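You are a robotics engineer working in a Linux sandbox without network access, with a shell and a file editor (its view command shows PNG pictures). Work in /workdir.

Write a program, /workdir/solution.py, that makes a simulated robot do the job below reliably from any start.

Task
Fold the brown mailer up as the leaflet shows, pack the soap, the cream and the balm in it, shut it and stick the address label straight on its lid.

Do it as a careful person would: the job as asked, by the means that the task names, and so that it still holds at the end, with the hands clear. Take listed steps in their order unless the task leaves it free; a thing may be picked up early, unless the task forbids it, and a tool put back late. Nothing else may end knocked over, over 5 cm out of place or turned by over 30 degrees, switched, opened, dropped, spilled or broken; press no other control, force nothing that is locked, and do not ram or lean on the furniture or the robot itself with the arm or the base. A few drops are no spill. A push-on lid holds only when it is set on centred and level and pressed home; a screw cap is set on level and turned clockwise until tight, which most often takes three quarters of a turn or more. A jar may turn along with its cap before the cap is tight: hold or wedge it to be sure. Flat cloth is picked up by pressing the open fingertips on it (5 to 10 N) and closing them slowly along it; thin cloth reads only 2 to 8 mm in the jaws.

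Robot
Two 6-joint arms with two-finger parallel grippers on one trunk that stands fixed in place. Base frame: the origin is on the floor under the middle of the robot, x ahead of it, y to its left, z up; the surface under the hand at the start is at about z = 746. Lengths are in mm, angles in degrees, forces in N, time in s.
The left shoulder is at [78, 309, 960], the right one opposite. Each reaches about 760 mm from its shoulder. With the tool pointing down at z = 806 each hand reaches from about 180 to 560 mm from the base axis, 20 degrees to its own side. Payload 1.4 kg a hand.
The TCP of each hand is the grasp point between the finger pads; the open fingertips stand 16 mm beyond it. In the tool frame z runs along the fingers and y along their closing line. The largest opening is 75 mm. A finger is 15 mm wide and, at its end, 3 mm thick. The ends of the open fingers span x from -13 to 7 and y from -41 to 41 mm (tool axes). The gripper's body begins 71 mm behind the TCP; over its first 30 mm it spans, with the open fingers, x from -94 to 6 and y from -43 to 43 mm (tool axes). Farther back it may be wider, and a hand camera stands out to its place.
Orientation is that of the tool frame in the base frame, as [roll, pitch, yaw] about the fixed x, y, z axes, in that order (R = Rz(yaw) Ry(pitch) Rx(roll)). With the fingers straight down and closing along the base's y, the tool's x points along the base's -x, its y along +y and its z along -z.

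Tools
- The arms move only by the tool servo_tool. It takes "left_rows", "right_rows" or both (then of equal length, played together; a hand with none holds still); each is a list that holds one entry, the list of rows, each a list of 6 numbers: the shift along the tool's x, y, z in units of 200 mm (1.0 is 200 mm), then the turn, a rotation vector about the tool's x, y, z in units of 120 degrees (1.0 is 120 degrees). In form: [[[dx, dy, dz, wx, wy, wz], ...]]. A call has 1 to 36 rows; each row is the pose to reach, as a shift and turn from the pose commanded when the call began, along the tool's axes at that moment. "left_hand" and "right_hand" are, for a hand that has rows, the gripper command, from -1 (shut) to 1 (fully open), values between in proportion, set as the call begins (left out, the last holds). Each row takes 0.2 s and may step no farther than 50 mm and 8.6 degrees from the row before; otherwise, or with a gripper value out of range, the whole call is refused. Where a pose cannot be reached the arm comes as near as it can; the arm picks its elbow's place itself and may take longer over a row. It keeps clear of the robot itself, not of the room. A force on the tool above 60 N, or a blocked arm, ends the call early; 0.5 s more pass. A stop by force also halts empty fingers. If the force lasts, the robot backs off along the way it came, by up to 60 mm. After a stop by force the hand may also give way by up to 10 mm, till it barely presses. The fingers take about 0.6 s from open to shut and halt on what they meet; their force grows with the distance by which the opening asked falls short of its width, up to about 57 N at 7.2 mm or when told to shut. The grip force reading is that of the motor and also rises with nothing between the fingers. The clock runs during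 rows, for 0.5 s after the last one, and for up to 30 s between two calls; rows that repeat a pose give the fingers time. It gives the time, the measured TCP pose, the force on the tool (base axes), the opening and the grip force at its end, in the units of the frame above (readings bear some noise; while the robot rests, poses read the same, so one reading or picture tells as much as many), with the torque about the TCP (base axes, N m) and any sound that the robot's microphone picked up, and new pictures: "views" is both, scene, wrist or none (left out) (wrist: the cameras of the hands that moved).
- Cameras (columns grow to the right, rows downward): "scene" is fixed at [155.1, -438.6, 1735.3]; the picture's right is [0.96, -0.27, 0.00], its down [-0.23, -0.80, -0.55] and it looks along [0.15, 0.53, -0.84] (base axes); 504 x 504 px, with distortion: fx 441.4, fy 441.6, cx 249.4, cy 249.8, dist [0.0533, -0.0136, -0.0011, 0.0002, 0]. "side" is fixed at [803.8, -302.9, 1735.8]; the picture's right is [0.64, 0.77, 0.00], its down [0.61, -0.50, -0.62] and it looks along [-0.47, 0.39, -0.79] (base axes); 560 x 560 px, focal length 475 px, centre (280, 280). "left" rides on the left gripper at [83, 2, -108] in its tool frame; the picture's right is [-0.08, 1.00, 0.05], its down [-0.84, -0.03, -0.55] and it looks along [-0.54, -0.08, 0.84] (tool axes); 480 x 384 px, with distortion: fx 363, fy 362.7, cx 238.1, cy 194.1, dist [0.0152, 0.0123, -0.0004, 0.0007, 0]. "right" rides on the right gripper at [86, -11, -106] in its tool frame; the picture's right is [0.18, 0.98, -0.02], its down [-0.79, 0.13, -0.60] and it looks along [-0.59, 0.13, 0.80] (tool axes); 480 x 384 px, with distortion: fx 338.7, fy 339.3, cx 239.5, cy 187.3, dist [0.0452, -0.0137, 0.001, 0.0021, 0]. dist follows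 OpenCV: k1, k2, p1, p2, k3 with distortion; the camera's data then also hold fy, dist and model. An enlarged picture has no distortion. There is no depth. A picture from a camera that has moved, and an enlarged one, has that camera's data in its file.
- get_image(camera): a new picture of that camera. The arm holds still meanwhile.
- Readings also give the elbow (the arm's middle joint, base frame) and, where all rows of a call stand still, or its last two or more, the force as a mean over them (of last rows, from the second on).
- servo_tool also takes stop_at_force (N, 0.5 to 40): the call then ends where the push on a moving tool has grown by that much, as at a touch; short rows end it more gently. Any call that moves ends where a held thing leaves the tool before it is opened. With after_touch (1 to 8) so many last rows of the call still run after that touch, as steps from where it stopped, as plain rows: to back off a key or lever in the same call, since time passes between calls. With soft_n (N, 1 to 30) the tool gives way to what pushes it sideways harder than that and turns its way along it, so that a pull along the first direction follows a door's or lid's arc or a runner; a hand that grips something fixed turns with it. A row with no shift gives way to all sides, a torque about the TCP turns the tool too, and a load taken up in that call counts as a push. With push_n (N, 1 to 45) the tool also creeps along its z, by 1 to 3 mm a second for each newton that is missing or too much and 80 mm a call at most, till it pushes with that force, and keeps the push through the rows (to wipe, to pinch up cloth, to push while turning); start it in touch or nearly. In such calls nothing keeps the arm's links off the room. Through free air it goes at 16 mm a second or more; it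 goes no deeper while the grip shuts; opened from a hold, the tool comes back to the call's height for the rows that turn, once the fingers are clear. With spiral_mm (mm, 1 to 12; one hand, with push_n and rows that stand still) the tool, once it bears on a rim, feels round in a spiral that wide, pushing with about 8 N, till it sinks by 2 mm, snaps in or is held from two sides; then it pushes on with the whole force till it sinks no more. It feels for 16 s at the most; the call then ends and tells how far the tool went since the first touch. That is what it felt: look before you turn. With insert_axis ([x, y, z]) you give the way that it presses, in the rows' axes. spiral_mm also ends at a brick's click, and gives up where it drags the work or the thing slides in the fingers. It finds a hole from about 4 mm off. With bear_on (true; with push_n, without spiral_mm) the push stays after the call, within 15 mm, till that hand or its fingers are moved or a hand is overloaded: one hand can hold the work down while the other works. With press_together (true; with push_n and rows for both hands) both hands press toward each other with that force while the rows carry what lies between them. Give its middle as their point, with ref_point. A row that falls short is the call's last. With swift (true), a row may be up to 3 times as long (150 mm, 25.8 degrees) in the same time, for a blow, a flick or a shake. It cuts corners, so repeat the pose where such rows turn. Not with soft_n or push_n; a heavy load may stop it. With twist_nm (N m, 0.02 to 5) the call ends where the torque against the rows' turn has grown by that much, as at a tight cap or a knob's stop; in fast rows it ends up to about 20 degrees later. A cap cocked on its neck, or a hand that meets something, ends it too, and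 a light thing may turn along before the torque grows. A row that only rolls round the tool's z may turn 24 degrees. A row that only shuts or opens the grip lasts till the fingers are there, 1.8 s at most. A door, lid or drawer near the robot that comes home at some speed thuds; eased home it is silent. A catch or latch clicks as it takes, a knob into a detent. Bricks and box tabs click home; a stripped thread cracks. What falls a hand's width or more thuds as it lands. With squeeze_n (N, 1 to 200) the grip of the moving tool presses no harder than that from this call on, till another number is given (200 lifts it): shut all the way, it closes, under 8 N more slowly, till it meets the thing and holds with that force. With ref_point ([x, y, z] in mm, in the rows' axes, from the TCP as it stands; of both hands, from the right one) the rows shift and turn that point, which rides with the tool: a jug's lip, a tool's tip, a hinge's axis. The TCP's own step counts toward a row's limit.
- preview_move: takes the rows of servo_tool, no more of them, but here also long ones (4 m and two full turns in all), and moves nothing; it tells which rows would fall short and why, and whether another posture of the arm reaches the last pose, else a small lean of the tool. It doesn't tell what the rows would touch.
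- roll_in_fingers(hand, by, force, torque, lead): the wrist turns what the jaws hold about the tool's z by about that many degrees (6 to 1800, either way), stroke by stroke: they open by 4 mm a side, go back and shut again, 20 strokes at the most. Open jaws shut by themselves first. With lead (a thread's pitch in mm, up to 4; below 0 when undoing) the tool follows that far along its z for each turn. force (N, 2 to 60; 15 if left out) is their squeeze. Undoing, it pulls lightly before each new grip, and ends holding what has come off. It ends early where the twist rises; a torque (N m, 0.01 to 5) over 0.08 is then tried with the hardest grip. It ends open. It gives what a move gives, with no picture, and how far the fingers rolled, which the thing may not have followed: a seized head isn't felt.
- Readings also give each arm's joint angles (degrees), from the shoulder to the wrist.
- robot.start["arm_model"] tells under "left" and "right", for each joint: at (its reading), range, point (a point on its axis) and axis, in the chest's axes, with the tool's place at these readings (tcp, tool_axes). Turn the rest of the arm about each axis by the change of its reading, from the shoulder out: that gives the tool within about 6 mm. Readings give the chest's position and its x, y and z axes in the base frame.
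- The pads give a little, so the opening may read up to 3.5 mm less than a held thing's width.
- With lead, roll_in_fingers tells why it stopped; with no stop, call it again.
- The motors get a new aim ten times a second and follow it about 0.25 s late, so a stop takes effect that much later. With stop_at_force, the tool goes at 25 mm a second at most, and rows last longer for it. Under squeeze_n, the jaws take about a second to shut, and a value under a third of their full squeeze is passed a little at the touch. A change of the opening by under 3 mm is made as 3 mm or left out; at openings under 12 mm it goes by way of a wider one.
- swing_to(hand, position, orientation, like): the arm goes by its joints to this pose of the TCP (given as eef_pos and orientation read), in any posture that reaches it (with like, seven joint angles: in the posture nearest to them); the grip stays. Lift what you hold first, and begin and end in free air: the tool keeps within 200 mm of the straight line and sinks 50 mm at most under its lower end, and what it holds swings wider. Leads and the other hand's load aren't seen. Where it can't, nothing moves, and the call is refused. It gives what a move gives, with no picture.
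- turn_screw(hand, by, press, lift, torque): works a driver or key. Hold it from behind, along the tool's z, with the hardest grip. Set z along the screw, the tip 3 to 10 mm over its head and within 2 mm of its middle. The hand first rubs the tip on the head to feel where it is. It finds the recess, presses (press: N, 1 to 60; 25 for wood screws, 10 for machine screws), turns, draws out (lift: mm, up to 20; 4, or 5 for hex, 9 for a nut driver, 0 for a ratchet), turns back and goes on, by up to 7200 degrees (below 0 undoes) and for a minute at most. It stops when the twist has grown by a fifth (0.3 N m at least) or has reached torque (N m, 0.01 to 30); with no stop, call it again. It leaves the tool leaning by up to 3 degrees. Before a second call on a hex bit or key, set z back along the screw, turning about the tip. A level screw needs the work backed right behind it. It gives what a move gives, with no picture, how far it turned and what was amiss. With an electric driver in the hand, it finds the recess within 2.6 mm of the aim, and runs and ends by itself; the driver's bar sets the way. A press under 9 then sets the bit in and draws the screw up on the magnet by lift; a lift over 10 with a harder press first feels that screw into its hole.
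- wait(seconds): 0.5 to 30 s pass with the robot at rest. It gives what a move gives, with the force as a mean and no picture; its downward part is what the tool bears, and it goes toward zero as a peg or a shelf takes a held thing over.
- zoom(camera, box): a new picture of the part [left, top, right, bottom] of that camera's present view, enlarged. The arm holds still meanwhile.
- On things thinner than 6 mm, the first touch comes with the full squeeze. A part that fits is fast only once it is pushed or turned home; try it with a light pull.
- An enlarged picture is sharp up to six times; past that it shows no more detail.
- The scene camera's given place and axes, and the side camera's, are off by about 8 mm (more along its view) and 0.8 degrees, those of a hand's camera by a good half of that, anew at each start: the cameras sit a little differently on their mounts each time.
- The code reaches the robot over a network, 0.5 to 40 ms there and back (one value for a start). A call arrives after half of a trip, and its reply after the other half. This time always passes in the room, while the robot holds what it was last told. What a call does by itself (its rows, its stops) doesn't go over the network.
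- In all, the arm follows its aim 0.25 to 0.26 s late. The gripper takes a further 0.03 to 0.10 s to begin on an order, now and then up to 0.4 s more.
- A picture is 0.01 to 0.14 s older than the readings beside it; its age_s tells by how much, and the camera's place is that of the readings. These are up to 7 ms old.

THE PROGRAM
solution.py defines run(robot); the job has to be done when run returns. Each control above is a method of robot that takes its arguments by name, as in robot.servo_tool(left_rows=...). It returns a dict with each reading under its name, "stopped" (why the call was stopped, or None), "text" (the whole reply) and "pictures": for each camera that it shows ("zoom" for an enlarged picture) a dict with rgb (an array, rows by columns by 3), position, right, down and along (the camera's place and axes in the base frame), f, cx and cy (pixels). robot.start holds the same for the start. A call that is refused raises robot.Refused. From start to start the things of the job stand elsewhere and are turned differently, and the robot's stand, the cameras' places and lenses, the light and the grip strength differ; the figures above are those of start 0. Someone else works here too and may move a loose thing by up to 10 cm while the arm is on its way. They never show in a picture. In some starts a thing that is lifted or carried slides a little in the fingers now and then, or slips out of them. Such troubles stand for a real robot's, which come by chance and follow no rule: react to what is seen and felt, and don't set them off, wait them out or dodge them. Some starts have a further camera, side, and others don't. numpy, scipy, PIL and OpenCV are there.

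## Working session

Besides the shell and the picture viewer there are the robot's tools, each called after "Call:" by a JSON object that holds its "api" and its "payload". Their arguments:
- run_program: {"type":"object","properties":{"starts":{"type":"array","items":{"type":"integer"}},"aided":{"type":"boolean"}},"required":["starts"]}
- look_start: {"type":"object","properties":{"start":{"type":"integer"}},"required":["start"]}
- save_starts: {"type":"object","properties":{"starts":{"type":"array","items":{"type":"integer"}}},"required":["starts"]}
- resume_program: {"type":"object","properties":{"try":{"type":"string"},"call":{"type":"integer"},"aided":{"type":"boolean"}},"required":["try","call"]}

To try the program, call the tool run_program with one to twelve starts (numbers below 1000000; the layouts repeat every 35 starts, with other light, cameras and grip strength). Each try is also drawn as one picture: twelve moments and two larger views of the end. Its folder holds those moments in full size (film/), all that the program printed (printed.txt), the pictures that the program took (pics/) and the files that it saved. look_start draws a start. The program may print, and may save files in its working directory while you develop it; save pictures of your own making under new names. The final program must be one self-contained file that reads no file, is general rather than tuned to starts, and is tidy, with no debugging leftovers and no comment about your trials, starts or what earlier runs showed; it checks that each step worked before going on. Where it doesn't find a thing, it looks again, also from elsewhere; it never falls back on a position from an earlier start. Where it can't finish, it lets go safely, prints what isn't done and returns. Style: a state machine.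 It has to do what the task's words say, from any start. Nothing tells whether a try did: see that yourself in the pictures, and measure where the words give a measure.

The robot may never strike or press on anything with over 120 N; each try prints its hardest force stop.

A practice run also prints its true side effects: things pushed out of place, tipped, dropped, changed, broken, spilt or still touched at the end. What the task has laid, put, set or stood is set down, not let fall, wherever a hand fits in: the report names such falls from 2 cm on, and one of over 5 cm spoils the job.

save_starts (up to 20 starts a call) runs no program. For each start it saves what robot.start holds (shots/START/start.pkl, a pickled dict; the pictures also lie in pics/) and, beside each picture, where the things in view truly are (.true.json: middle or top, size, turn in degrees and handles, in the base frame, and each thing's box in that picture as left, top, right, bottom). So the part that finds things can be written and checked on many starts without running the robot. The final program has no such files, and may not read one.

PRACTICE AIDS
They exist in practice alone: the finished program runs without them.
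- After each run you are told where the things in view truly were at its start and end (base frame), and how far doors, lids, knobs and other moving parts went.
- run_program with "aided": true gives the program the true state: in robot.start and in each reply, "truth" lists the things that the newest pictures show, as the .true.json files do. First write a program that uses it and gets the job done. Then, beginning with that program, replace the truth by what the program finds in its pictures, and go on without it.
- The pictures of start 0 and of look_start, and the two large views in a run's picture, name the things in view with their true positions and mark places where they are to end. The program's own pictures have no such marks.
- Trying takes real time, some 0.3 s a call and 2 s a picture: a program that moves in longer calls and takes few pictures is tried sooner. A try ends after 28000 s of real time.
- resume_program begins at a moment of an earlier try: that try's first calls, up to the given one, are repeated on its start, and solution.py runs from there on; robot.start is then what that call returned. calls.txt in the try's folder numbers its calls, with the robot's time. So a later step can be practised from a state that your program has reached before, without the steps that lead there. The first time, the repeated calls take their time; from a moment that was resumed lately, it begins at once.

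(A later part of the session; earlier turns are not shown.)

```bash
cd /workdir && sed -n '/CHECKPOINT flap left/,/CHECKPOINT swap/p' runs/102_start255/notes.txt | cut -c1-230; cat exp/two.py; cat exp/job.py
```

```text
[221 397s] == CHECKPOINT flap left TRUE 
[224 404s] choose right (1, -40, 56) [0.2]
[226 411s] took r at [-57.2 -36.2  42.1] err [-0.7  1.8 -0.9] F [1.6 0.3 0.7] w 2.50 TRUE box[439, 29, 752] yaw14 tilt0 front=90
[231 415s] look [ 1.   0.1 -0.1] 90%/3  front 90(99)   2s
[231 415s] choose left (15,) [0. 0. 0.]
[233 420s] heeled r at [-55.  -45.8  56.6] err [ 2.4 -1.3  0. ] F [ 1.4  0.4 -1.5] w 2.50 TRUE Router=4 box[442, 25, 769] yaw14 tilt7
[235 423s] under l at [ -1.4 191.   52.7] err [-1.3  0.3 -1.5] F [-0.1  0.   0.3] w 49.70 TRUE Linner=9 Louter=8 Ltop=17 Router=1 box[439, 24, 752] yaw14 tilt0
[236 428s] flap up l at [-1.6 36.4 85.8] err [ 0.6  5.8 -0.4] F [-2.1  2.5  3. ] w 29.90 TRUE Linner=24 Louter=91 Ltop=58 box[439, 24, 751] yaw14 tilt0
[238 436s] flap eased l at [ -3.1 173.9  85.2] err [-0.8  0.9  0.2] F [-1.8 -1.7  1.1] w 29.90 TRUE Linner=8 Louter=36 Ltop=29
[243 439s] look [ 1.  -0.9 -0.1] 88%/3  Louter 39(71) Ltop 33(64)   3s
[243 439s] == CHECKPOINT roll left TRUE 
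[243 439s] plan left ['69/55/126', '69/55/126'] [0.  0.3]
[245 447s] lid l at [ 65.7  69.8 120.1] err [-2.6 -0.2  0.1] F [7.4 1.6 0.1] w 0.00 TRUE back=90 box[439, 24, 752] yaw14 tilt0
[247 449s] lid l at [ 98.4  70.4 113.2] err [-1.1  0.4 -0.4] F [-8.7 -1.1  0.3] w 0.00 TRUE box[439, 24, 751] yaw14 tilt0
[253 457s] look [-3.7  1.   1.5] 84%/3  back 84(99)   3s
[253 457s] choose left (44, 0) [0.  0.  0.  0.1 0.2 0.3]
[255 466s] over l at [15.3 93.2 38.3] err [-12.6   9.3 -11.6] F [-0.2 -0.1  5.6] w 61.90 TRUE Linner=38 Louter=91 Ltop=91 back=85 box[432, 32, 751] yaw3 tilt0
[259 472s] shut l at [27.  90.7 28.1] err [-0.9 -4.6  6.2] F [-6.3  1.7  8.8] w 19.10 TRUE Lback ear=92 Lfront ear=93 Linner=83 Ltop=82
[260 473s] sheared l at [27.3 93.4 30. ] err [-0.6  0.5  3. ] F [ 1.  -4.2  2.3] w 13.70 TRUE Lback ear=89 Lfront ear=90 Linner=100 Ltop=73 box[432, 32, 752] yaw2 tilt0
[262 476s] shut l at [26.7 92.7 28.2] err [-1.3 -2.6  6.3] F [-7.3  5.2  8. ] w 13.30 TRUE Linner=102 Ltop=71 box[432, 32, 751] yaw2 tilt0
[263 478s] sheared l at [26.7 96.1 31.5] err [-1.3  3.3  4.5] F [ 1.3 -7.6  6.2] w 9.70 TRUE Linner=111 box[432, 32, 754] yaw3 tilt2
[264 479s] shut l at [27.2 94.8 28.4] err [-0.7 -0.5  6.4] F [-6.7  3.5  7.4] w 8.30 TRUE Linner=108 box[430, 31, 751] yaw1 tilt0
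[266 482s] press l at [28.9 96.  28.1] err [0.9 0.7 5.2] F [-0.1 -0.4  0.1] w 9.40 TRUE Linner=104 Ltop=76
[268 485s] shut l at [28.3 94.4 27.1] err [ 0.3 -0.9  5.2] F [-3.4  1.4  4.2] w 8.60 TRUE 
[270 489s] press l at [29.5 95.8 26.6] err [1.6 0.5 3.7] F [-3.6  1.7  2.9] w 9.40 TRUE Linner=101 Ltop=79
[272 492s] shut l at [28.3 94.9 25.2] err [ 0.3 -0.4  3.3] F [-4.7  1.9  5.5] w 8.60 TRUE box[431, 31, 751] yaw1 tilt0
[274 495s] !! {'heard': 'click, click'}
[274 495s] press l at [28.7 95.  25.2] err [ 0.8 -0.3  2.3] F [-4.4  1.2  3.3] w 9.40 TRUE 
[280 504s] == CHECKPOINT swap TRUE back=86
def main(robot):
    DEV['patience']=2; job=revive(Job,robot); DEV['until']=('pick','soap'); job.run()
def main(robot):
    DEV['patience']=5; job=revive(Job,robot); job.run()
```

```bash
cd /workdir && sed -n 1,120p src/b_card.py; sed -n 1,140p src/g_sight.py
```

```text
from a_kin import *  # DEV


# ---------------------------------------------------------------- the mailer's shape
# Mailer frame: origin on the table under the middle of the bottom, x toward the lid,
# y to the left, z up. Lengths are those of the die cut.

THICK = 3.0
MID = THICK / 2
DEPTH, WIDTH, HEIGHT = 56.5, 98.3, 63.0
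LID_AT, TUCK_AT, TUCK_END = 119.4, 227.8, 284.4
EAR_AT, EAR_END = 95.0, 147.5
TOP_AT, INNER_AT, INNER_END = 161.4, 168.1, 229.5
WING_AT, WING_END = 86.7, 141.1
SIGN = {"left": 1, "right": -1}


class Panel:
    """A stiff part of the blank. Its rim lists (x, y, cut): cut marks the edge to the next corner."""

    def __init__(self, parent, point, axis, rim, holes=()):
        self.parent, self.point, self.axis = parent, vec(*point, MID), np.array(axis, float)
        self.outline = np.array([c[:2] for c in rim], float)
        places, normals = [], []
        for loop, way in [(rim, 1)] + [(hole, -1) for hole in holes]:
            xy = np.array([c[:2] for c in loop], float)
            nxt = np.roll(xy, -1, 0)
            way *= np.sign((xy[:, 0] * nxt[:, 1] - xy[:, 1] * nxt[:, 0]).sum())
            for a, b, corner in zip(xy, nxt, loop):
                length = np.linalg.norm(b - a)
                count = max(1, int((length - 3) / 4))
                if corner[2] and length > 4:
                    for s in (np.arange(count) - (count - 1) / 2) * 4 / length + 0.5:
                        places.append([*(a + s * (b - a)), MID])
                        normals.append(way * vec(b[1] - a[1], a[0] - b[0], 0) / length)
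        self.places, self.normals = np.reshape(places, (-1, 3)), np.reshape(normals, (-1, 3))
        self.corner = self.outline.min(0) - 2
        cover = np.ones((np.ptp(self.outline, axis=0)[::-1] + 5).astype(int), np.uint8)
        cv2.fillPoly(cover, [np.round((self.outline - self.corner) * 8).astype(np.int32)], 0, shift=3)
        self.beside = ndimage.distance_transform_edt(cover) - ndimage.distance_transform_edt(1 - cover)

    def outside(self, xy):
        """How far points in the panel's plane lie beyond its rim; negative within."""
        within = np.clip(xy - self.corner, 0, np.array(self.beside.shape[::-1]) - 1)
        i = np.round(within).astype(int)
        return self.beside[i[..., 1], i[..., 0]] + np.linalg.norm(xy - self.corner - within, axis=-1)

    def covers(self, xy):
        return self.outside(xy) < 0


def die_cut():
    def both(half):
        back = [(x, -y, half[i - 1][2] if i else 0) for i, (x, y, _) in enumerate(half)]
        return half + back[::-1]

    slots = [[(a * 17.7, b * 89.6, 1), (a * 41.3, b * 89.6, 1), (a * 41.3, b * 94.1, 1), (a * 17.7, b * 94.1, 1)]
             for a in (1, -1) for b in (1, -1)]
    panels = {
        "bottom": Panel(None, (-DEPTH, 0), -EY, both([(-DEPTH, WIDTH, 0), (DEPTH, WIDTH, 0)]), slots),
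        "front": Panel(None, (-DEPTH, 0), EY, both(
            [(-DEPTH, 95.7, 0), (-119.1, 95.7, 1), (-119.1, 11, 1), (-113.6, 9.5, 1), (-109.6, 5.5, 1),
             (-108.1, 0.1, 1)])),
        "back": Panel("bottom", (DEPTH, 0), -EY, both([(DEPTH, 95.7, 0), (LID_AT, 95.7, 0)])),
        "lid": Panel("back", (LID_AT, 0), -EY, both(
            [(LID_AT, 87.7, 0), (220.7, 87.7, 1), (228.4, 87.7, 1), (228.4, 82.7, 0)])),
        "tuck": Panel("lid", (TUCK_AT, 0), -EY, both(
            [(TUCK_AT, 82.7, 1), (264.4, 82.7, 1), (272.1, 81.2, 1), (278.5, 76.8, 1), (282.9, 70.4, 1),
             (TUCK_END, 62.7, 1)])),
    }
    ear = [(59.4, EAR_AT, 1), (59.4, 144, 1), (62.6, EAR_END, 1), (101.3, EAR_END, 1), (115.1, 122.8, 1),
           (116.9, EAR_AT, 0)]
    for side, s in SIGN.items():
        for name, parent, at, rim in (
            ("outer", "bottom", WIDTH, [(-56.5, WIDTH, 1), (-57.7, 104, 1), (-57.7, 162.2, 0), (57.7, 162.2, 1),
                                        (57.7, 104, 1), (56.5, WIDTH, 0)]),
            ("top", side + " outer", TOP_AT, [(-53.7, TOP_AT, 1), (-53.6, INNER_AT, 0), (53.6, INNER_AT, 1),
                                              (53.7, TOP_AT, 0)]),
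            ("inner", side + " top", INNER_AT, [
                (-53.6, INNER_AT, 1), (-50.7, INNER_END, 1), (-40.5, INNER_END, 0), (-38.5, 232.5, 0),
                (-20.5, 232.5, 0), (-18.5, INNER_END, 1), (18.5, INNER_END, 0), (20.5, 232.5, 0), (38.5, 232.5, 0),
                (40.5, INNER_END, 1), (50.7, INNER_END, 1), (53.6, INNER_AT, 0)]),
            ("front ear", "front", EAR_AT, [(-x, y, cut) for x, y, cut in ear]),
            ("back ear", "back", EAR_AT, ear),
            ("wing", "lid", WING_AT, [(121.4, WING_AT, 1), (123.9, 98, 1), (130.6, 110, 1), (141.2, 122.2, 1),
                                      (153.7, 132.2, 1), (167.9, WING_END, 1), (202.9, WING_END, 1),
                                      (221.2, WING_AT, 0)]),
        ):
            panels[f"{side} {name}"] = Panel(parent, (0, s * at), s * EX, [(x, s * y, cut) for x, y, cut in rim])
    return panels


PANELS = die_cut()


def folded(angles):
    """Pose of each panel in the mailer frame. Bottom and front wall both swing up from the table, about one crease."""
    poses = {}
    for name, p in PANELS.items():
        poses[name] = poses.get(p.parent, np.eye(4)) @ hinge(p.point, p.axis, angles.get(name, 0.0))
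    return poses


def cut_edges(angles):
    """Points along all cut edges with their outward normals and their panels' normals."""
    poses = folded(angles)
    places = np.vstack([apply(poses[n], p.places) for n, p in PANELS.items()])
    normals = np.vstack([p.normals @ poses[n][:3, :3].T for n, p in PANELS.items()])
    faces = np.vstack([np.tile(poses[n][:3, 2], (len(p.places), 1)) for n, p in PANELS.items()])
    return places, normals, faces


EDGE_OWNER = np.concatenate([[n] * len(p.places) for n, p in PANELS.items()])
# Points along the creases of the flat blank, each with the direction across it.
CREASES = np.array([(vec(x, y, THICK), EX) for x in (-56.1, 56.2, 118.6, 227.1) for y in range(-72, 73, 12)]
                   + [(vec(x, s * (WING_AT if x > LID_AT else EAR_AT), THICK), EY) for s in (1, -1)
                      for x in (*range(-106, -69, 12), *range(70, 107, 12), *range(134, 210, 12))])


# ---------------------------------------------------------------- pictures
from f_moves import *  # DEV


# ---------------------------------------------------------------- finding things
# Colours are taken relative to the blank's brown, which cancels each camera's cast.

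BOARD, CARTON_HEIGHT, FEEDER_HEIGHT = 6.0, 18.5, 75.0
CARTONS = {"cream": vec(97, 30), "balm": vec(70, 22), "soap": vec(82, 48)}
LABEL = vec(57, 38, 0)
CORNERS = np.array([(x, y, z) for x in (1, -1) for y in (1, -1) for z in (1, -1)], float)


def corners(block):
    return apply(block.place, CORNERS * block.half)


def coloured(view, tint, name, brightness=0.25):
    """The pixels that have this thing's colour."""
    light, red, yellow = np.moveaxis(cv2.GaussianBlur(view.layers, (0, 0), 0.7) - tint, -1, 0)
    mask = {"soap": (red < -0.35) & (yellow > -0.18), "cream": (yellow < -0.42) & (red < -0.22), "balm": red > 0.13,
            "paper": (light > brightness) & (yellow < -0.1) & (np.abs(red + 0.16) < 0.1)}[name]
    return (mask & (view.free > 0.99)).astype(np.uint8)


def filled(view, pixels):
    """A mask of what shows within the convex outline of these pixels."""
    mask = cv2.fillConvexPoly(np.zeros(view.free.shape, np.uint8), cv2.convexHull(pixels.astype(np.int32)), 1)
    return mask * (view.free > 0.99)


def patches(mask, link):
    """Convex outlines of the largest patches in a mask; gaps up to link pixels are bridged."""
    count, labels = cv2.connectedComponents(cv2.dilate(mask, np.ones((link, link))))
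    sizes = np.bincount(labels[mask > 0], minlength=count)
    return [cv2.convexHull(np.argwhere((labels == i) & (mask > 0))[:, ::-1].astype(np.float32))[:, 0]
            for i in np.argsort(-sizes)[:3] if sizes[i] > 60]


def white_patches(view, tint, link):
    """Outlines of white patches, the brightest first."""
    for brightness in (0.6, 0.42, 0.25, 0.1):
        yield from patches(cv2.morphologyEx(coloured(view, tint, "paper", brightness), cv2.MORPH_OPEN, np.ones((3, 3))), link)


def fit_carton(view, tint, name, floor=BOARD):
    """The carton, flat or on its side, whose outline matches a patch of its colour, if one shows whole."""
    clear = cv2.erode(view.free, np.ones((5, 5)), borderValue=0)
    ways = np.array([polar(1, a) for a in range(0, 360, 10)]).T
    length, broad = CARTONS[name]
    for hull in patches(coloured(view, tint, name), 9):
        if sample(clear, hull).min() < 0.99:
            continue
        for width, height in ((broad, CARTON_HEIGHT), (CARTON_HEIGHT, broad)):
            def carton(x):
                return Block(placed(*x[:3], floor + height / 2), vec(*x[3:], height) / 2)

            flat = view.on_plane(hull, view.pose, floor + height / 2)
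            middle, size, yaw = cv2.minAreaRect(flat[:, :2].astype(np.float32))
            reach = (hull @ ways).max(0) + 1.3
            fit = least_squares(lambda x: (view.project(corners(carton(x)), view.pose) @ ways).max(0) - reach,
                                np.r_[middle, yaw + 90 * (size[1] > size[0]), length, width], loss="soft_l1", max_nfev=30)
            if (np.abs(fit.x[3:] - (length, width)) < 3 + 0.15 * vec(length, width)).all() and fit.fun.std() < 2:
                return carton(fit.x)
    return None


def fit_board(view, cartons):
    """The board under the cartons: the rectangle round them that stands out best from the table."""
    free = view.free.copy()
    for carton in cartons:
        free[filled(view, view.project(corners(carton), view.pose)) > 0] = 0
    free, red = cv2.erode(free, np.ones((11, 11)), borderValue=0), cv2.GaussianBlur(view.layers[..., 1], (0, 0), 1.5)
    middle, steps = np.mean([c.place[:2, 3] for c in cartons], 0), np.arange(-200, 201, 2.0)

    def span(yaw, length, width):
        px = view.project(apply(placed(*middle, yaw), plan_grid((-200, -width / 3), (201, width / 3), 2, BOARD)), view.pose)
        rise = (np.clip(np.gradient(sample(red, px), axis=1), -0.02, 0.02) * (sample(free, px) > 0.99)).sum(0)
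        size, centre = steps - steps[:, None], (steps + steps[:, None]) / 2
        score = rise[:, None] - rise - 0.1 * ((size / length - 1) / 0.09) ** 4 - 0.1 * (centre / 60) ** 2
        score -= 10 * sum(np.abs((c.place[:2, 3] - middle) @ polar(1, yaw) - centre) > size / 2 - 10 for c in cartons)
        return score.max(), centre.flat[score.argmax()], size.flat[score.argmax()] / 2

    fits = {yaw: np.array([span(yaw, 272, 150), span(yaw + 90, 150, 272)]).T for yaw in range(0, 180, 2)}
    yaw = max(fits, key=lambda k: fits[k][0].sum())
    return Block(placed(*middle, yaw) @ frame(p=(*fits[yaw][1], 0)), vec(*fits[yaw][2], BOARD - 4))


def label_rim():
    """Points along the label's edges and their outward normals, in the label's frame."""
    parts = [(LABEL * (n + k * np.cross(EZ, n)), n) for n in (EX, -EX, EY, -EY) for k in np.linspace(-0.85, 0.85, 18)]
    return map(np.array, zip(*parts))


def trace_label(view, tint, place):
    """Fit the label's edges from this first guess. Gives its place, and the share of each edge that shows there."""
    points, normals = label_rim()
    light, _, yellow = np.moveaxis(view.layers - tint, -1, 0)
    # Closing the picture over 4 mm wipes out the print.
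    span = 2 * int(2 * view.f[0] / np.linalg.norm((place - view.pose)[:3, 3]) + 1) + 1
    white = cv2.morphologyEx(np.exp(light) - 2 * yellow, cv2.MORPH_CLOSE, np.ones((span, span)))

    def measure(x, spread):
        px, outside = (view.project(apply(place @ placed(*x), p), view.pose) for p in (points, points + normals))
        across = unit(outside - px)
        offsets, values, free = profiles(white, view.free, px, across, np.ceil(2.5 * spread + 3))
        fall = -ndimage.gaussian_filter1d(values, 1.5, axis=1, order=1) * ndimage.minimum_filter1d(free, 9, axis=1)
        offset, strength = peaks(offsets, fall / 0.06, spread)
        found = px + offset[:, None] * across
        return (lambda y: ((view.project(apply(place @ placed(*y), points), view.pose) - found) * across).sum(1),
                np.clip(strength - 0.4, 0, 1) * (sample(cv2.blur(yellow, (3, 3)), found - 4 * across) < -0.12))

    x, _, misfit, weight = refine(np.zeros(4), (20, 20, 15, 2), measure, (10, 7, 5, 3, 2, 1.5))
    return place @ placed(*x), ((np.abs(misfit) < 2) & (weight > 0)).reshape(4, -1).mean(1)


def fit_label(view, tint, plane, guesses=()):
    """The label's place, if it shows lying about in this plane."""
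    guesses = list(guesses)
    for hull in white_patches(view, tint, 3):
        middle, size, yaw = cv2.minAreaRect(view.on_plane(hull, inv(plane) @ view.pose, 0)[:, :2].astype(np.float32))
        if np.abs(np.sort(size) - 2 * LABEL[1::-1] - 4).max() < 20:
            guesses.append(plane @ placed(*middle, wrap(yaw + 90 * (size[1] > size[0]), 180)))
    fits = [trace_label(view, tint, guess) for guess in guesses]
    DEV["label fits"] = fits  # TRACE
    fits = [(place, shares.mean()) for place, shares in fits if shares.mean() > 0.62]
    return Block(max(fits, key=lambda fit: fit[1])[0], LABEL) if fits else None


def fit_leaflet(view, tint, beyond):
    """A block for the leaflet's stand: its foot is the near edge of a large white patch."""
    clear = cv2.erode(view.free, np.ones((5, 5)), borderValue=0)
    for hull in white_patches(view, tint, 7):
        rim = np.vstack([np.linspace(a, b, 2 + int(np.linalg.norm(b - a) / 3)) for a, b in zip(hull, np.roll(hull, 1, 0))])
        rim = view.on_plane(rim[(view.rays(rim, view.pose)[:, 2] < -0.2) & (sample(clear, rim) > 0.99)], view.pose, 0)
        if cv2.contourArea(hull) < 8000 or not len(rim) or rim[:, 0].min() < beyond:
            continue
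        turned = {yaw: rim @ rot(EZ, yaw) for yaw in range(-24, 25)}
        feet = {yaw: p[p[:, 0] < p[:, 0].min() + 5] for yaw, p in turned.items()}
        lengths = {yaw: 8 * len(np.unique(foot[:, 1] // 8)) for yaw, foot in feet.items()}
        yaw = max(lengths, key=lengths.get)
```

```bash
cd /workdir && cat tools/backs.py; python3 tools/backs.py back 098 099 102 2>&1 | cut -c1-250; ls runs | tail -30 | tr '\n' ' '
```

```text
import sys,glob,pickle,re
for d in sorted(sum((glob.glob('/workdir/runs/%s*'%p) for p in sys.argv[2:]),[])):
    try: log=pickle.load(open(d+'/log.pkl','rb')); N=open(d+'/notes.txt').read()
    except Exception: continue
    m=re.search(r'\[(\d+) \d+s\] over l',N); a=re.search(r'\[(\d+) \d+s\] == CHECKPOINT back',N); r=re.search(r'\[(\d+) \d+s\] == CHECKPOINT roll left',N); e1=re.search(r'\[(\d+) \d+s\] == CHECKPOINT ear left back',N)
    if not (m and a): continue
    out=[];last=-99;peak=0
    for e in log:
        if int(a[1])<=e['n']<=int(m[1]):
            if e['n']==int(r[1]): out.append('| ROLL')
            if e['n']==int(e1[1]): out.append('| EAR')
            for t in e['reply'].get('truth') or []:
                if t['name']=='brown mailer %s wall'%sys.argv[1]:
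                    if t['now']>peak: peak=t['now']; out=['peak %.0f'%peak]; last=peak
                    elif abs(t['now']-last)>0.7 and t['now']<120: out.append('%.1f@%d'%(t['now'],e['n']-int(r[1]))); last=t['now']
    print(d[-12:-9],d[-3:],' '.join(out),'over@',int(m[1])-int(r[1]))
098 220 peak 149 88.4@-61 | EAR 76.5@-36 | ROLL 87.2@2 over@ 12
098 221 peak 149 87.8@-61 | EAR 75.3@-36 | ROLL 88.6@2 86.5@6 over@ 12
098 222 peak 156 88.7@-61 | EAR 77.3@-36 | ROLL 87.8@3 over@ 11
098 223 peak 159 92.7@-62 | EAR 79.4@-37 80.9@-10 | ROLL 87.8@2 over@ 10
098 224 peak 150 88.5@-61 | EAR 75.9@-36 | ROLL 88.5@2 over@ 10
098 225 peak 158 91.4@-61 | EAR 79.5@-36 | ROLL 87.8@2 over@ 10
098 226 peak 150 88.9@-61 | EAR 77.1@-36 | ROLL 89.0@2 over@ 12
098 227 peak 150 88.8@-62 | EAR 77.0@-37 | ROLL 88.6@3 over@ 11
098 228 peak 147 86.6@-61 | EAR 73.9@-36 | ROLL 88.1@2 86.7@4 over@ 10
098 229 peak 145 85.2@-55 | EAR 67.1@-32 68.4@-15 | ROLL 86.8@2 85.2@4 over@ 9
098 230 peak 149 89.7@-61 | EAR 79.0@-36 | ROLL 88.7@2 66.8@12 over@ 12
098 231 peak 150 88.5@-61 | EAR 76.3@-36 | ROLL 88.1@2 over@ 10
099 206 peak 154 89.3@-61 | EAR 76.4@-36 | ROLL 88.2@2 over@ 10
099 210 peak 150 88.2@-61 | EAR 75.7@-36 | ROLL 87.8@2 84.9@6 over@ 12
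099 221 peak 150 88.0@-61 | EAR 75.7@-36 | ROLL 89.1@2 88.1@4 87.1@6 over@ 12
099 225 peak 159 91.8@-83 86.5@-57 | EAR 78.4@-37 79.4@-10 | ROLL 88.3@2 over@ 10
099 230 peak 149 90.1@-61 | EAR 79.9@-36 | ROLL 88.1@2 81.1@12 over@ 12
099 232 peak 152 89.1@-61 | EAR 74.6@-36 75.6@-10 | ROLL 88.3@2 87.2@6 over@ 12
099 233 peak 147 86.6@-79 | EAR 67.7@-36 68.4@-17 | ROLL 88.0@2 86.7@4 over@ 12
099 234 peak 149 88.3@-55 | EAR 74.6@-32 | ROLL 87.2@2 over@ 9
099 235 peak 149 89.1@-61 | EAR 77.6@-36 | ROLL 88.3@2 79.1@12 over@ 12
099 236 peak 150 88.3@-61 | EAR 74.1@-36 74.9@-7 | ROLL 88.4@2 85.5@6 over@ 12
102 253 peak 150 87.3@-71 | EAR 73.4@-37 | ROLL 88.3@3 87.5@5 over@ 11
102 255 peak 154 87.9@-71 | EAR 76.1@-37 | ROLL 89.6@2 88.2@4 84.5@6 over@ 12
100_start239 100_start240 100_start241 100_start242 100_start243 100_start244 100_start245 100_start246 100_start247 100_start248 100_start249 101_start250 101_start251 101_start252 101_start253 101_start254 101_start255 101_start256 101_start257 101_start258 101_start259 101_start260 101_start261 102_start253 102_start255 103_start253 104_start253 105_start253 106_start253 107_start253 
```

```bash
cd /workdir && cat > tools/overs.py <<'EOF'
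import sys,glob,pickle,re
import numpy as np
for d in sorted(sum((glob.glob('/workdir/runs/%s*'%p) for p in sys.argv[1:]),[])):
    try: log=pickle.load(open(d+'/log.pkl','rb')); N=open(d+'/notes.txt').read()
    except Exception: continue
    m=re.search(r'\[(\d+) \d+s\] over l at (\[.*?\]) err (\[.*?\]) F (\[.*?\])',N)
    if not m: continue
    n=int(m[1]); ch=re.findall(r'choose left (\(.*?\)) (\[.*?\])',N[:m.start()])[-1]
    sw=re.search(r'CHECKPOINT swap',N); presses=N[m.start():sw.start() if sw else None].count('press l')
    def T(k):
        e=[e for e in log if e['n']==k][0]; t={x['name'][13:]:x.get('now') for x in e['reply'].get('truth') or []}
        return ' '.join('%5.1f'%t.get(x,np.nan) for x in ('back wall','lid','left lid wing')), e
    a,e=T(n-2); b,_=T(n)
    print(d[-12:-9],d[-3:],a,'|',b,'| seen',' '.join('%.0f'%e['angles'][x] for x in ('back','lid','left wing')),*ch,m[2],m[4],'presses',presses)
EOF
python3 - <<'EOF'
import pickle
log=pickle.load(open('/workdir/runs/102_start255/log.pkl','rb'))
print([t['name'] for t in log[250]['reply']['truth']])
EOF
python3 tools/overs.py 093 098 099 102 | sed 's/\[ */[/g' | cut -c1-200
```

```text
['brown mailer', 'soap', 'brown mailer inside', 'cream', 'balm', 'address label', 'brown mailer front wall', 'brown mailer right front ear', 'brown mailer right outer wall', 'brown mailer back wall', 'brown mailer left inner wall', 'brown mailer left lid wing', 'brown mailer left front ear', 'brown mailer right wall top', 'brown mailer right back ear', 'brown mailer lid']
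093 208  85.9   0.3   nan |  86.2   nan   1.3 | seen 85 0 2 (48,) [0. 0. 0.] [21.6 89.8 41.3] [-2.8  0.4  4.5] presses 2
093 210  83.3   0.1   nan |  83.4   nan   8.9 | seen 85 0 9 (44,) [0.  0.2 0.2] [18.6 90.1 40.9] [-2.7  1.1  4.6] presses 5
093 211  88.5   0.5   1.0 |  88.5   nan   1.0 | seen 85 0 1 (48,) [0.  0.2 0.2] [21.4 88.1 42.1] [-0.2  0.9  2.7] presses 2
093 212  87.8   0.6   6.8 |  87.8   nan   6.8 | seen 85 0 7 (48,) [0.  0.3 0.3] [16.4 91.9 36.4] [-1.5  3.   4.4] presses 1
093 214  87.9   0.4   nan |  87.9   nan   1.3 | seen 85 -0 1 (48,) [0.  0.  0.2] [18.  90.4 40. ] [-0.3 -0.8  4.5] presses 1
093 215  87.9   0.4   1.3 |  87.9   nan   1.3 | seen 85 0 2 (48,) [0.  0.1 0.1] [19.8 91.7 39.4] [0.4 -1.5  3.6] presses 1
093 216  87.3   0.8   1.4 |  87.3   nan   1.4 | seen 85 1 2 (48,) [0.  0.  0.1] [23.6 89.6 43.4] [-2.4  0.   4.5] presses 1
093 217  86.0   0.5   1.3 |  86.5   nan   1.3 | seen 85 0 1 (48,) [0.  0.  0.1] [17.6 89.9 39.3] [-2.1  1.8  2. ] presses 1
093 218  87.3   0.5   1.3 |  87.3   nan   1.3 | seen 85 0 2 (48,) [0.  0.  0.1] [15.6 91.9 36.8] [-1.3  0.3  4.4] presses 1
093 219  87.8   4.4   4.5 |  87.8   nan   4.5 | seen 85 4 4 (44,) [0.  0.7 0.8] [16.6 93.2 37.6] [-2.3  1.3  3.6] presses 1
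098 220  87.0   2.3   2.9 |  87.0   nan   2.9 | seen 85 2 3 (48,) [0.  0.1 0.2] [13.2 91.5 36.5] [-1.3  0.2  3.4] presses 2
098 221  86.5   0.4   8.3 |  86.4   nan   8.3 | seen 85 1 8 (48,) [0.  0.1 0.3] [19.9 88.2 45.8] [-1.5  0.3  3.4] presses 1
098 222  88.3   0.5   1.4 |  88.3   nan   1.4 | seen 85 0 2 (48,) [0.  0.1 0.4] [21.2 89.3 41.2] [-0.2  0.6  3.1] presses 1
098 223  87.8   0.8   1.4 |  88.0   nan   1.4 | seen 85 -0 1 (48,) [0.  0.1 0.1] [19.3 90.9 38.5] [-0.6 -0.6  2. ] presses 1
098 224  88.5   0.5   1.3 |  88.5   nan   1.3 | seen 85 0 1 (44,) [0.  0.5 0.6] [20.1 88.3 41.5] [-0.9  0.6  4. ] presses 1
098 225  87.8   0.9   nan |  87.8   nan   1.4 | seen 85 1 1 (48,) [0.  0.1 0.2] [25.  86.4 45.3] [-1.1 -0.2  3.4] presses 1
098 226  88.5   0.5   1.4 |  88.5   nan   1.4 | seen 85 0 1 (48,) [0.  0.1 0.2] [23.5 86.6 45.3] [-0.4 -0.2  3.7] presses 1
098 227  88.7   0.4   1.3 |  88.7   nan   1.3 | seen 85 1 1 (48,) [0.  0.1 0.2] [18.4 90.5 38.1] [-0.4 -0.3  3.4] presses 1
098 228  86.7   0.4   nan |  86.9   nan   1.3 | seen 85 0 2 (48,) [0.  0.  0.1] [20.2 91.1 39.3] [-0.7 -0.8  3.9] presses 1
098 229  85.2   0.0   1.3 |  85.3   nan   1.3 | seen 85 0 2 (44,) [0.  0.1 0.2] [25.7 83.7 47.5] [-1.6  2.1  4.6] presses 1
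098 230  88.5   8.3   nan |  66.8   nan  52.4 | seen 85 9 5 (48,) [0.  0.8 0.7] [20.1 86.5 43.6] [-2.1  0.7  7.2] presses 0
098 231  88.1   0.6   5.6 |  88.1   nan   5.6 | seen 85 0 6 (48,) [0.  0.2 0.3] [19.8 90.7 39.9] [0.  -1.2  2.9] presses 1
099 206  88.2   0.8   4.4 |  88.2   nan   4.4 | seen 85 0 5 (48, 0) [0.  0.  0.1 0.3 0.2 0.2] [16.8 92.6 37.5] [-0.1 -0.2  3.5] presses 1
099 210  84.9   0.3   5.9 |  84.9   nan   5.9 | seen 85 -0 6 (48, 0) [0. 0. 0. 0. 0. 0.] [18.1 89.2 39.7] [0.  0.3 3.3] presses 18
099 221  87.1   0.5   8.7 |  87.1   nan   8.7 | seen 85 0 9 (48, 0) [0.5 0.  0.  0.1 0.2 0.4] [20.2 88.3 44.6] [-1.5  0.7  4.2] presses 1
099 225  88.4   0.7   1.3 |  88.4   nan   1.3 | seen 85 1 1 (48, 0) [0.  0.  0.2 0.3 0.2 0.4] [23.5 89.  43.9] [1.4 -1.8  1.1] presses 1
099 230  88.1   8.8   nan |  81.1   nan   1.1 | seen 85 9 3 (48, 12) [0.  0.  0.4 0.5 0.2 0.3] [6.2 91.2 38.6] [-0.4  0.5  3.6] presses 2
099 232  87.2   0.4   nan |  87.2   nan   1.3 | seen 85 -0 1 (48, 0) [0.  0.  0.  0.1 0.  0.1] [21.5 87.4 42.2] [0.5 0.  0.9] presses 3
099 233  86.4   0.4   1.3 |  86.4   nan   1.3 | seen 85 1 2 (48, 0) [0. 0. 0. 0. 0. 0.] [25.3 84.3 48.6] [-1.2  0.6  4.8] presses 1
099 234  87.2   0.4   1.3 |  87.2   nan   1.3 | seen 85 -0 2 (48, 0) [0.  0.  0.  0.1 0.  0.1] [13.9 92.8 37.4] [-3.4  1.3  3.7] presses 1
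099 235  88.0   3.9   8.8 |  79.1   nan   6.5 | seen 85 4 9 (48, 0) [0.  0.  0.4 0.5 0.5 0.6] [17.1 88.3 38.3] [-0.8  0.5 -0.2] presses 12
099 236  85.5   0.3   nan |  85.6   nan   1.3 | seen 85 1 1 (44, 0) [0.  0.  0.1 0.2 0.1 0.3] [13.1 90.6 36.7] [-1.5 -0.2  5.5] presses 1
102 253  87.4   0.6   1.3 |  87.4   nan   1.3 | seen 85 -0 2 (44, 0) [0.  0.  0.3 0.4 0.3 0.5] [16.7 92.8 36.5] [-3.   2.5  4.3] presses 1
102 255  84.5   0.2   7.2 |  84.6   nan   7.2 | seen 85 1 7 (44, 0) [0.  0.  0.  0.1 0.2 0.3] [15.3 93.2 38.3] [-0.2 -0.1  5.6] presses 3
```

```bash
cd /workdir && python3 - <<'EOF'
s=open('src/n_job.py').read()
old=s[s.index('        leaning_back, askew = '):s.index('        self.roll_flap(side)')]
new='''        if heading_of(self.place) > 8:
            self.carry(other(side), placed(max(self.place[0, 3], 405), self.place[1, 3] + 15, 0))
            self.look(side, "back", side + " top", side + " inner")
        if self.angles["back"] < 85:
            self.square_back(side)
            self.look(side, "back", side + " top", side + " inner")
'''
open('src/n_job.py','w').write(s.replace(old,new))
EOF
cat > exp/reroll.py <<'EOF'
def main(robot):
    DEV['patience']=2; job=revive(Job,robot); DEV['until']=('swap',); s=robot.start
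    for h,a in job.arms.items(): a.read(s); a.restart()
    for h in HANDS: job.rig.settle(h,s)
    job.holds={}; job.shaken=True; job.place=placed(max(job.place[0,3],405),job.place[1,3]+10,2)
    job.angles.update({'left outer':80,'left top':75,'left inner':55,'back':84})
    job.run()
EOF
sed -n '/    def look(self/,/^    def [a-k,m-z]/p' src/g_sight.py | head -70; grep -n "def doubts" -A22 src/g_sight.py; grep -n "carry" runs/102_start255/notes.txt | head; python3 - <<'EOF'
import pickle,numpy as np
log=pickle.load(open('/workdir/runs/102_start255/log.pkl','rb'))
for e in log:
    if e['n'] in (243,250,254,276): print(e['n'],e['place'][:2,3],np.degrees(np.arctan2(e['place'][1,0],e['place'][0,0])))
EOF
```

```text
    def look(self, hand, *panels):
        """Measure the mailer's place and folds. This hand looks from more sides until it is sure of these panels."""
        sightings, best = [], None
        begin_look(self)  # TRACE
        for x, y in ((-0.5, 0.7), (-0.9, 0.1), (0.2, 0.7), (-0.2, -0.2)):
            rims = [apply(self.panel(n), np.pad(PANELS[n].outline, ((0, 0), (0, 1)))) for n in ("bottom", "front", *panels)]
            spot = np.vstack(rims), self.place[:3, :3] @ (x, SIGN[hand] * y, 1), 330
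            sightings += [self.sighting(view, [other(hand)], 2.0) for view in self.views(hand, [spot])]
            overviews = self.overviews(apply(self.place, 1.15 * np.vstack([cut_edges(a)[0] for a in (self.angles, self.seen_angles)])))
            fits = []
            for angles in (self.angles, self.seen_angles):
                fits.append(Estimate(self.place, angles, self.doubts(), sightings + overviews).fit())
                if fits[0].sound or max(abs(self.angles[n] - self.seen_angles[n]) for n in PANELS) < 12:
                    break
            best = max(fits, key=Estimate.merit)
            if best.share() < 0.55:
                note("lost", best.share())  # TRACE
                sightings, best = [], None
                self.seek_mailer()
            elif sightings and not best.vague()[np.isin(NAMES, panels)].any():
                break
        end_look(self, hand, panels, best)  # TRACE
        if best is None:
            raise Failure("the mailer cannot be made out")
        if self.grasp is not None:
            self.grasp = inv(best.place) @ self.place @ self.grasp
        self.place = self.seen_place = best.place
        self.angles, self.seen_angles, self.shaken = best.angles, best.angles, False
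264:    def doubts(self):
265-        """How far (degrees) each fold may be from what is expected."""
266-        doubts = {n: 40 if self.shaken or abs(a - self.seen_angles[n]) > 8 else 3.5 for n, a in self.angles.items()}
267-        for side in self.walls:
268-            doubts.update({n: 1.5 for n in PANELS if n.startswith(side) and "wing" not in n}, front=1, back=1)
269-        if self.angles["lid"] > 70:
270-            doubts.update({"left wing": 1, "right wing": 1})
271-        doubts["bottom"] *= self.angles["bottom"] > 1 or self.seen_angles["bottom"] > 1
272-        return doubts
273-
274-    def check_blank(self):
275-        """The blank must have lain still while it served as the cameras' measure."""
276-        seen = Estimate(self.place, self.angles, dict.fromkeys(PANELS, 0), self.overviews(apply(self.place, 1.1 * cut_edges({})[0])))
277-        if seen.fit().share() < 0.55 or steps_between(self.place, seen.place, 3, 1.5) > 1:
278-            raise Failure("the blank has been moved")
279-
280-    def seek_mailer(self):
281-        """Search widely for a mailer that is not where it was thought to be."""
282-        for hand in HANDS:
283-            if hand not in self.holds:
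284-                self.park(hand)
285-        count = steps_between(self.seen_place, self.place, 70, 25)
286-        guesses = [blend(self.seen_place, self.place, (i + 0.5) / count) for i in range(count)]
243 [435.7907014   26.52514374] 13.338651837858029
250 [432.9184739   32.47140143] 0.9208335605401673
254 [429.1836878   33.43361718] 2.4586186084815314
276 [427.20372934  33.91865006] 1.9419371502447436
```

```bash
cd /workdir && sed -i 's/job.place=placed(max(job.place\[0,3\],405),job.place\[1,3\]+10,2)/job.place=job.seen_place=placed(428,33,2)/' exp/reroll.py && python3 tools/build.py exp/reroll.py runs/102_start255/ck_243.pkl
```

```text
(no output)
```

Call:
{"api": "resume_program", "payload": {"try": "101_start255", "call": 295, "aided": true}}

```text
start 255: the program ran to its end; ended at 867 s after 205 calls; force stops 0; side effects: order front is still touched; order left inner is still touched; picture: runs/108_start255/film.png
truly, at the start (base frame, mm): brown mailer middle [422.0, -1.0, 751.0], turned -112.0 degrees; soap middle [493.0, 435.0, 766.0], turned 11.0 degrees; brown mailer inside top [425.0, -3.0, 753.0], turned -112.0 degrees; cream middle [423.0, 391.0, 766.0], turned 89.0 degrees; balm middle [370.0, 365.0, 765.0], turned 113.0 degrees; address label middle [482.0, -319.0, 825.0], turned -103.0 degrees; brown mailer left front ear middle [386.0, 142.0, 751.0], turned to -0.0 degrees (shut 90.0, open 0.0); order board middle [419.0, 405.0, 753.0], turned -60.0 degrees; label feeder middle [507.0, -325.0, 787.0], turned -103.0 degrees; teal t-shirt middle [446.0, -582.0, 787.0], its own corners (two of the hem, then the upper outer ends) [[451.0, -661.0, 752.0], [435.0, -589.0, 751.0], [535.0, -526.0, 751.0], [367.0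, -641.0, 751.0]], the middle of its top edge [453.0, -497.0, 755.0], 19% lying open; brown mailer left inner wall middle [496.0, 184.0, 751.0], turned to 0.0 degrees (shut 90.0, open 0.0); brown mailer left wall top middle [483.0, 152.0, 751.0], turned to 0.0 degrees (shut 90.0, open 0.0); brown mailer right inner wall middle [348.0, -186.0, 751.0], turned to 0.0 degrees (shut 90.0, open 0.0); brown mailer left outer wall middle [470.0, 120.0, 751.0], turned to -0.0 degrees (shut 90.0, open 0.0); brown mailer front wall middle [340.0, 31.0, 751.0], turned to 0.0 degrees (shut 90.0, open 0.0); brown mailer right wall top middle [360.0, -154.0, 751.0], turned to 0.0 degrees (shut 90.0, open 0.0)
truly, at the end (base frame, mm): brown mailer middle [431.0, 41.0, 751.0], turned -89.0 degrees; soap middle [493.0, 435.0, 766.0], turned 11.0 degrees; brown mailer inside top [435.0, 41.0, 753.0], turned -89.0 degrees; cream middle [423.0, 391.0, 766.0], turned 89.0 degrees; balm middle [370.0, 365.0, 765.0], turned 113.0 degrees; address label middle [482.0, -319.0, 825.0], turned -103.0 degrees; brown mailer left back ear middle [462.0, 137.0, 783.0], turned to 89.9 degrees (shut 90.0, open 0.0); brown mailer left outer wall middle [429.0, 139.0, 783.0], turned to 89.3 degrees (shut 90.0, open 0.0); brown mailer left inner wall middle [429.0, 127.0, 788.0], turned to 108.9 degrees (shut 90.0, open 0.0); brown mailer left wall top middle [429.0, 137.0, 816.0], turned to 57.4 degrees (shut 90.0, open 0.0); brown mailer left front ear middle [397.0, 135.0, 782.0], turned to 89.9 degrees (shut 90.0, open 0.0); brown mailer front wall middle [375.0, 40.0, 783.0], turned to 89.9 degrees (shut 90.0, open 0.0); brown mailer right front ear middle [370.0, -79.0, 782.0], turned to -17.8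 degrees (shut 90.0, open 0.0); brown mailer left lid wing middle [489.0, 152.0, 870.0], turned to 1.9 degrees (shut 90.0, open 0.0); brown mailer back wall middle [489.0, 42.0, 783.0], turned to 87.4 degrees (shut 90.0, open 0.0); brown mailer right outer wall middle [434.0, -89.0, 752.0], turned to 0.2 degrees (shut 90.0, open 0.0)
truly, parts that move: brown mailer left front ear turns from 90 (shut) to 0 (open) degrees: -0 at the start, -37.4 to 165.2 on the way, 89.9 at the end; brown mailer left inner wall turns from 90 (shut) to 0 (open) degrees: 0 at the start, 0 to 120.9 on the way, 108.9 at the end; brown mailer left wall top turns from 90 (shut) to 0 (open) degrees: 0 at the start, 0 to 69.7 on the way, 57.4 at the end; brown mailer right inner wall turns from 90 (shut) to 0 (open) degrees: 0 at the start, 0 to 0.8 on the way, 0.8 at the end; brown mailer left outer wall turns from 90 (shut) to 0 (open) degrees: -0 at the start, -0 to 90.6 on the way, 89.3 at the end; brown mailer front wall turns from 90 (shut) to 0 (open) degrees: 0 at the start, -0.2 to 150.6 on the way, 89.9 at the end; brown mailer right wall top turns from 90 (shut) to 0 (open) degrees: 0 at the start, 0 to 1.1 on the way, 0.9 at the end; brown mailer right outer wall turns from 90 (shut) to 0 (open) degrees: -0 at the start, -0.1 to 5.1 on the way, 0.2 at the end
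roll left: the tabs of the left wall did not click home
roll left: the tabs of the left wall did not click home
roll left: the tabs of the left wall did not click home
```

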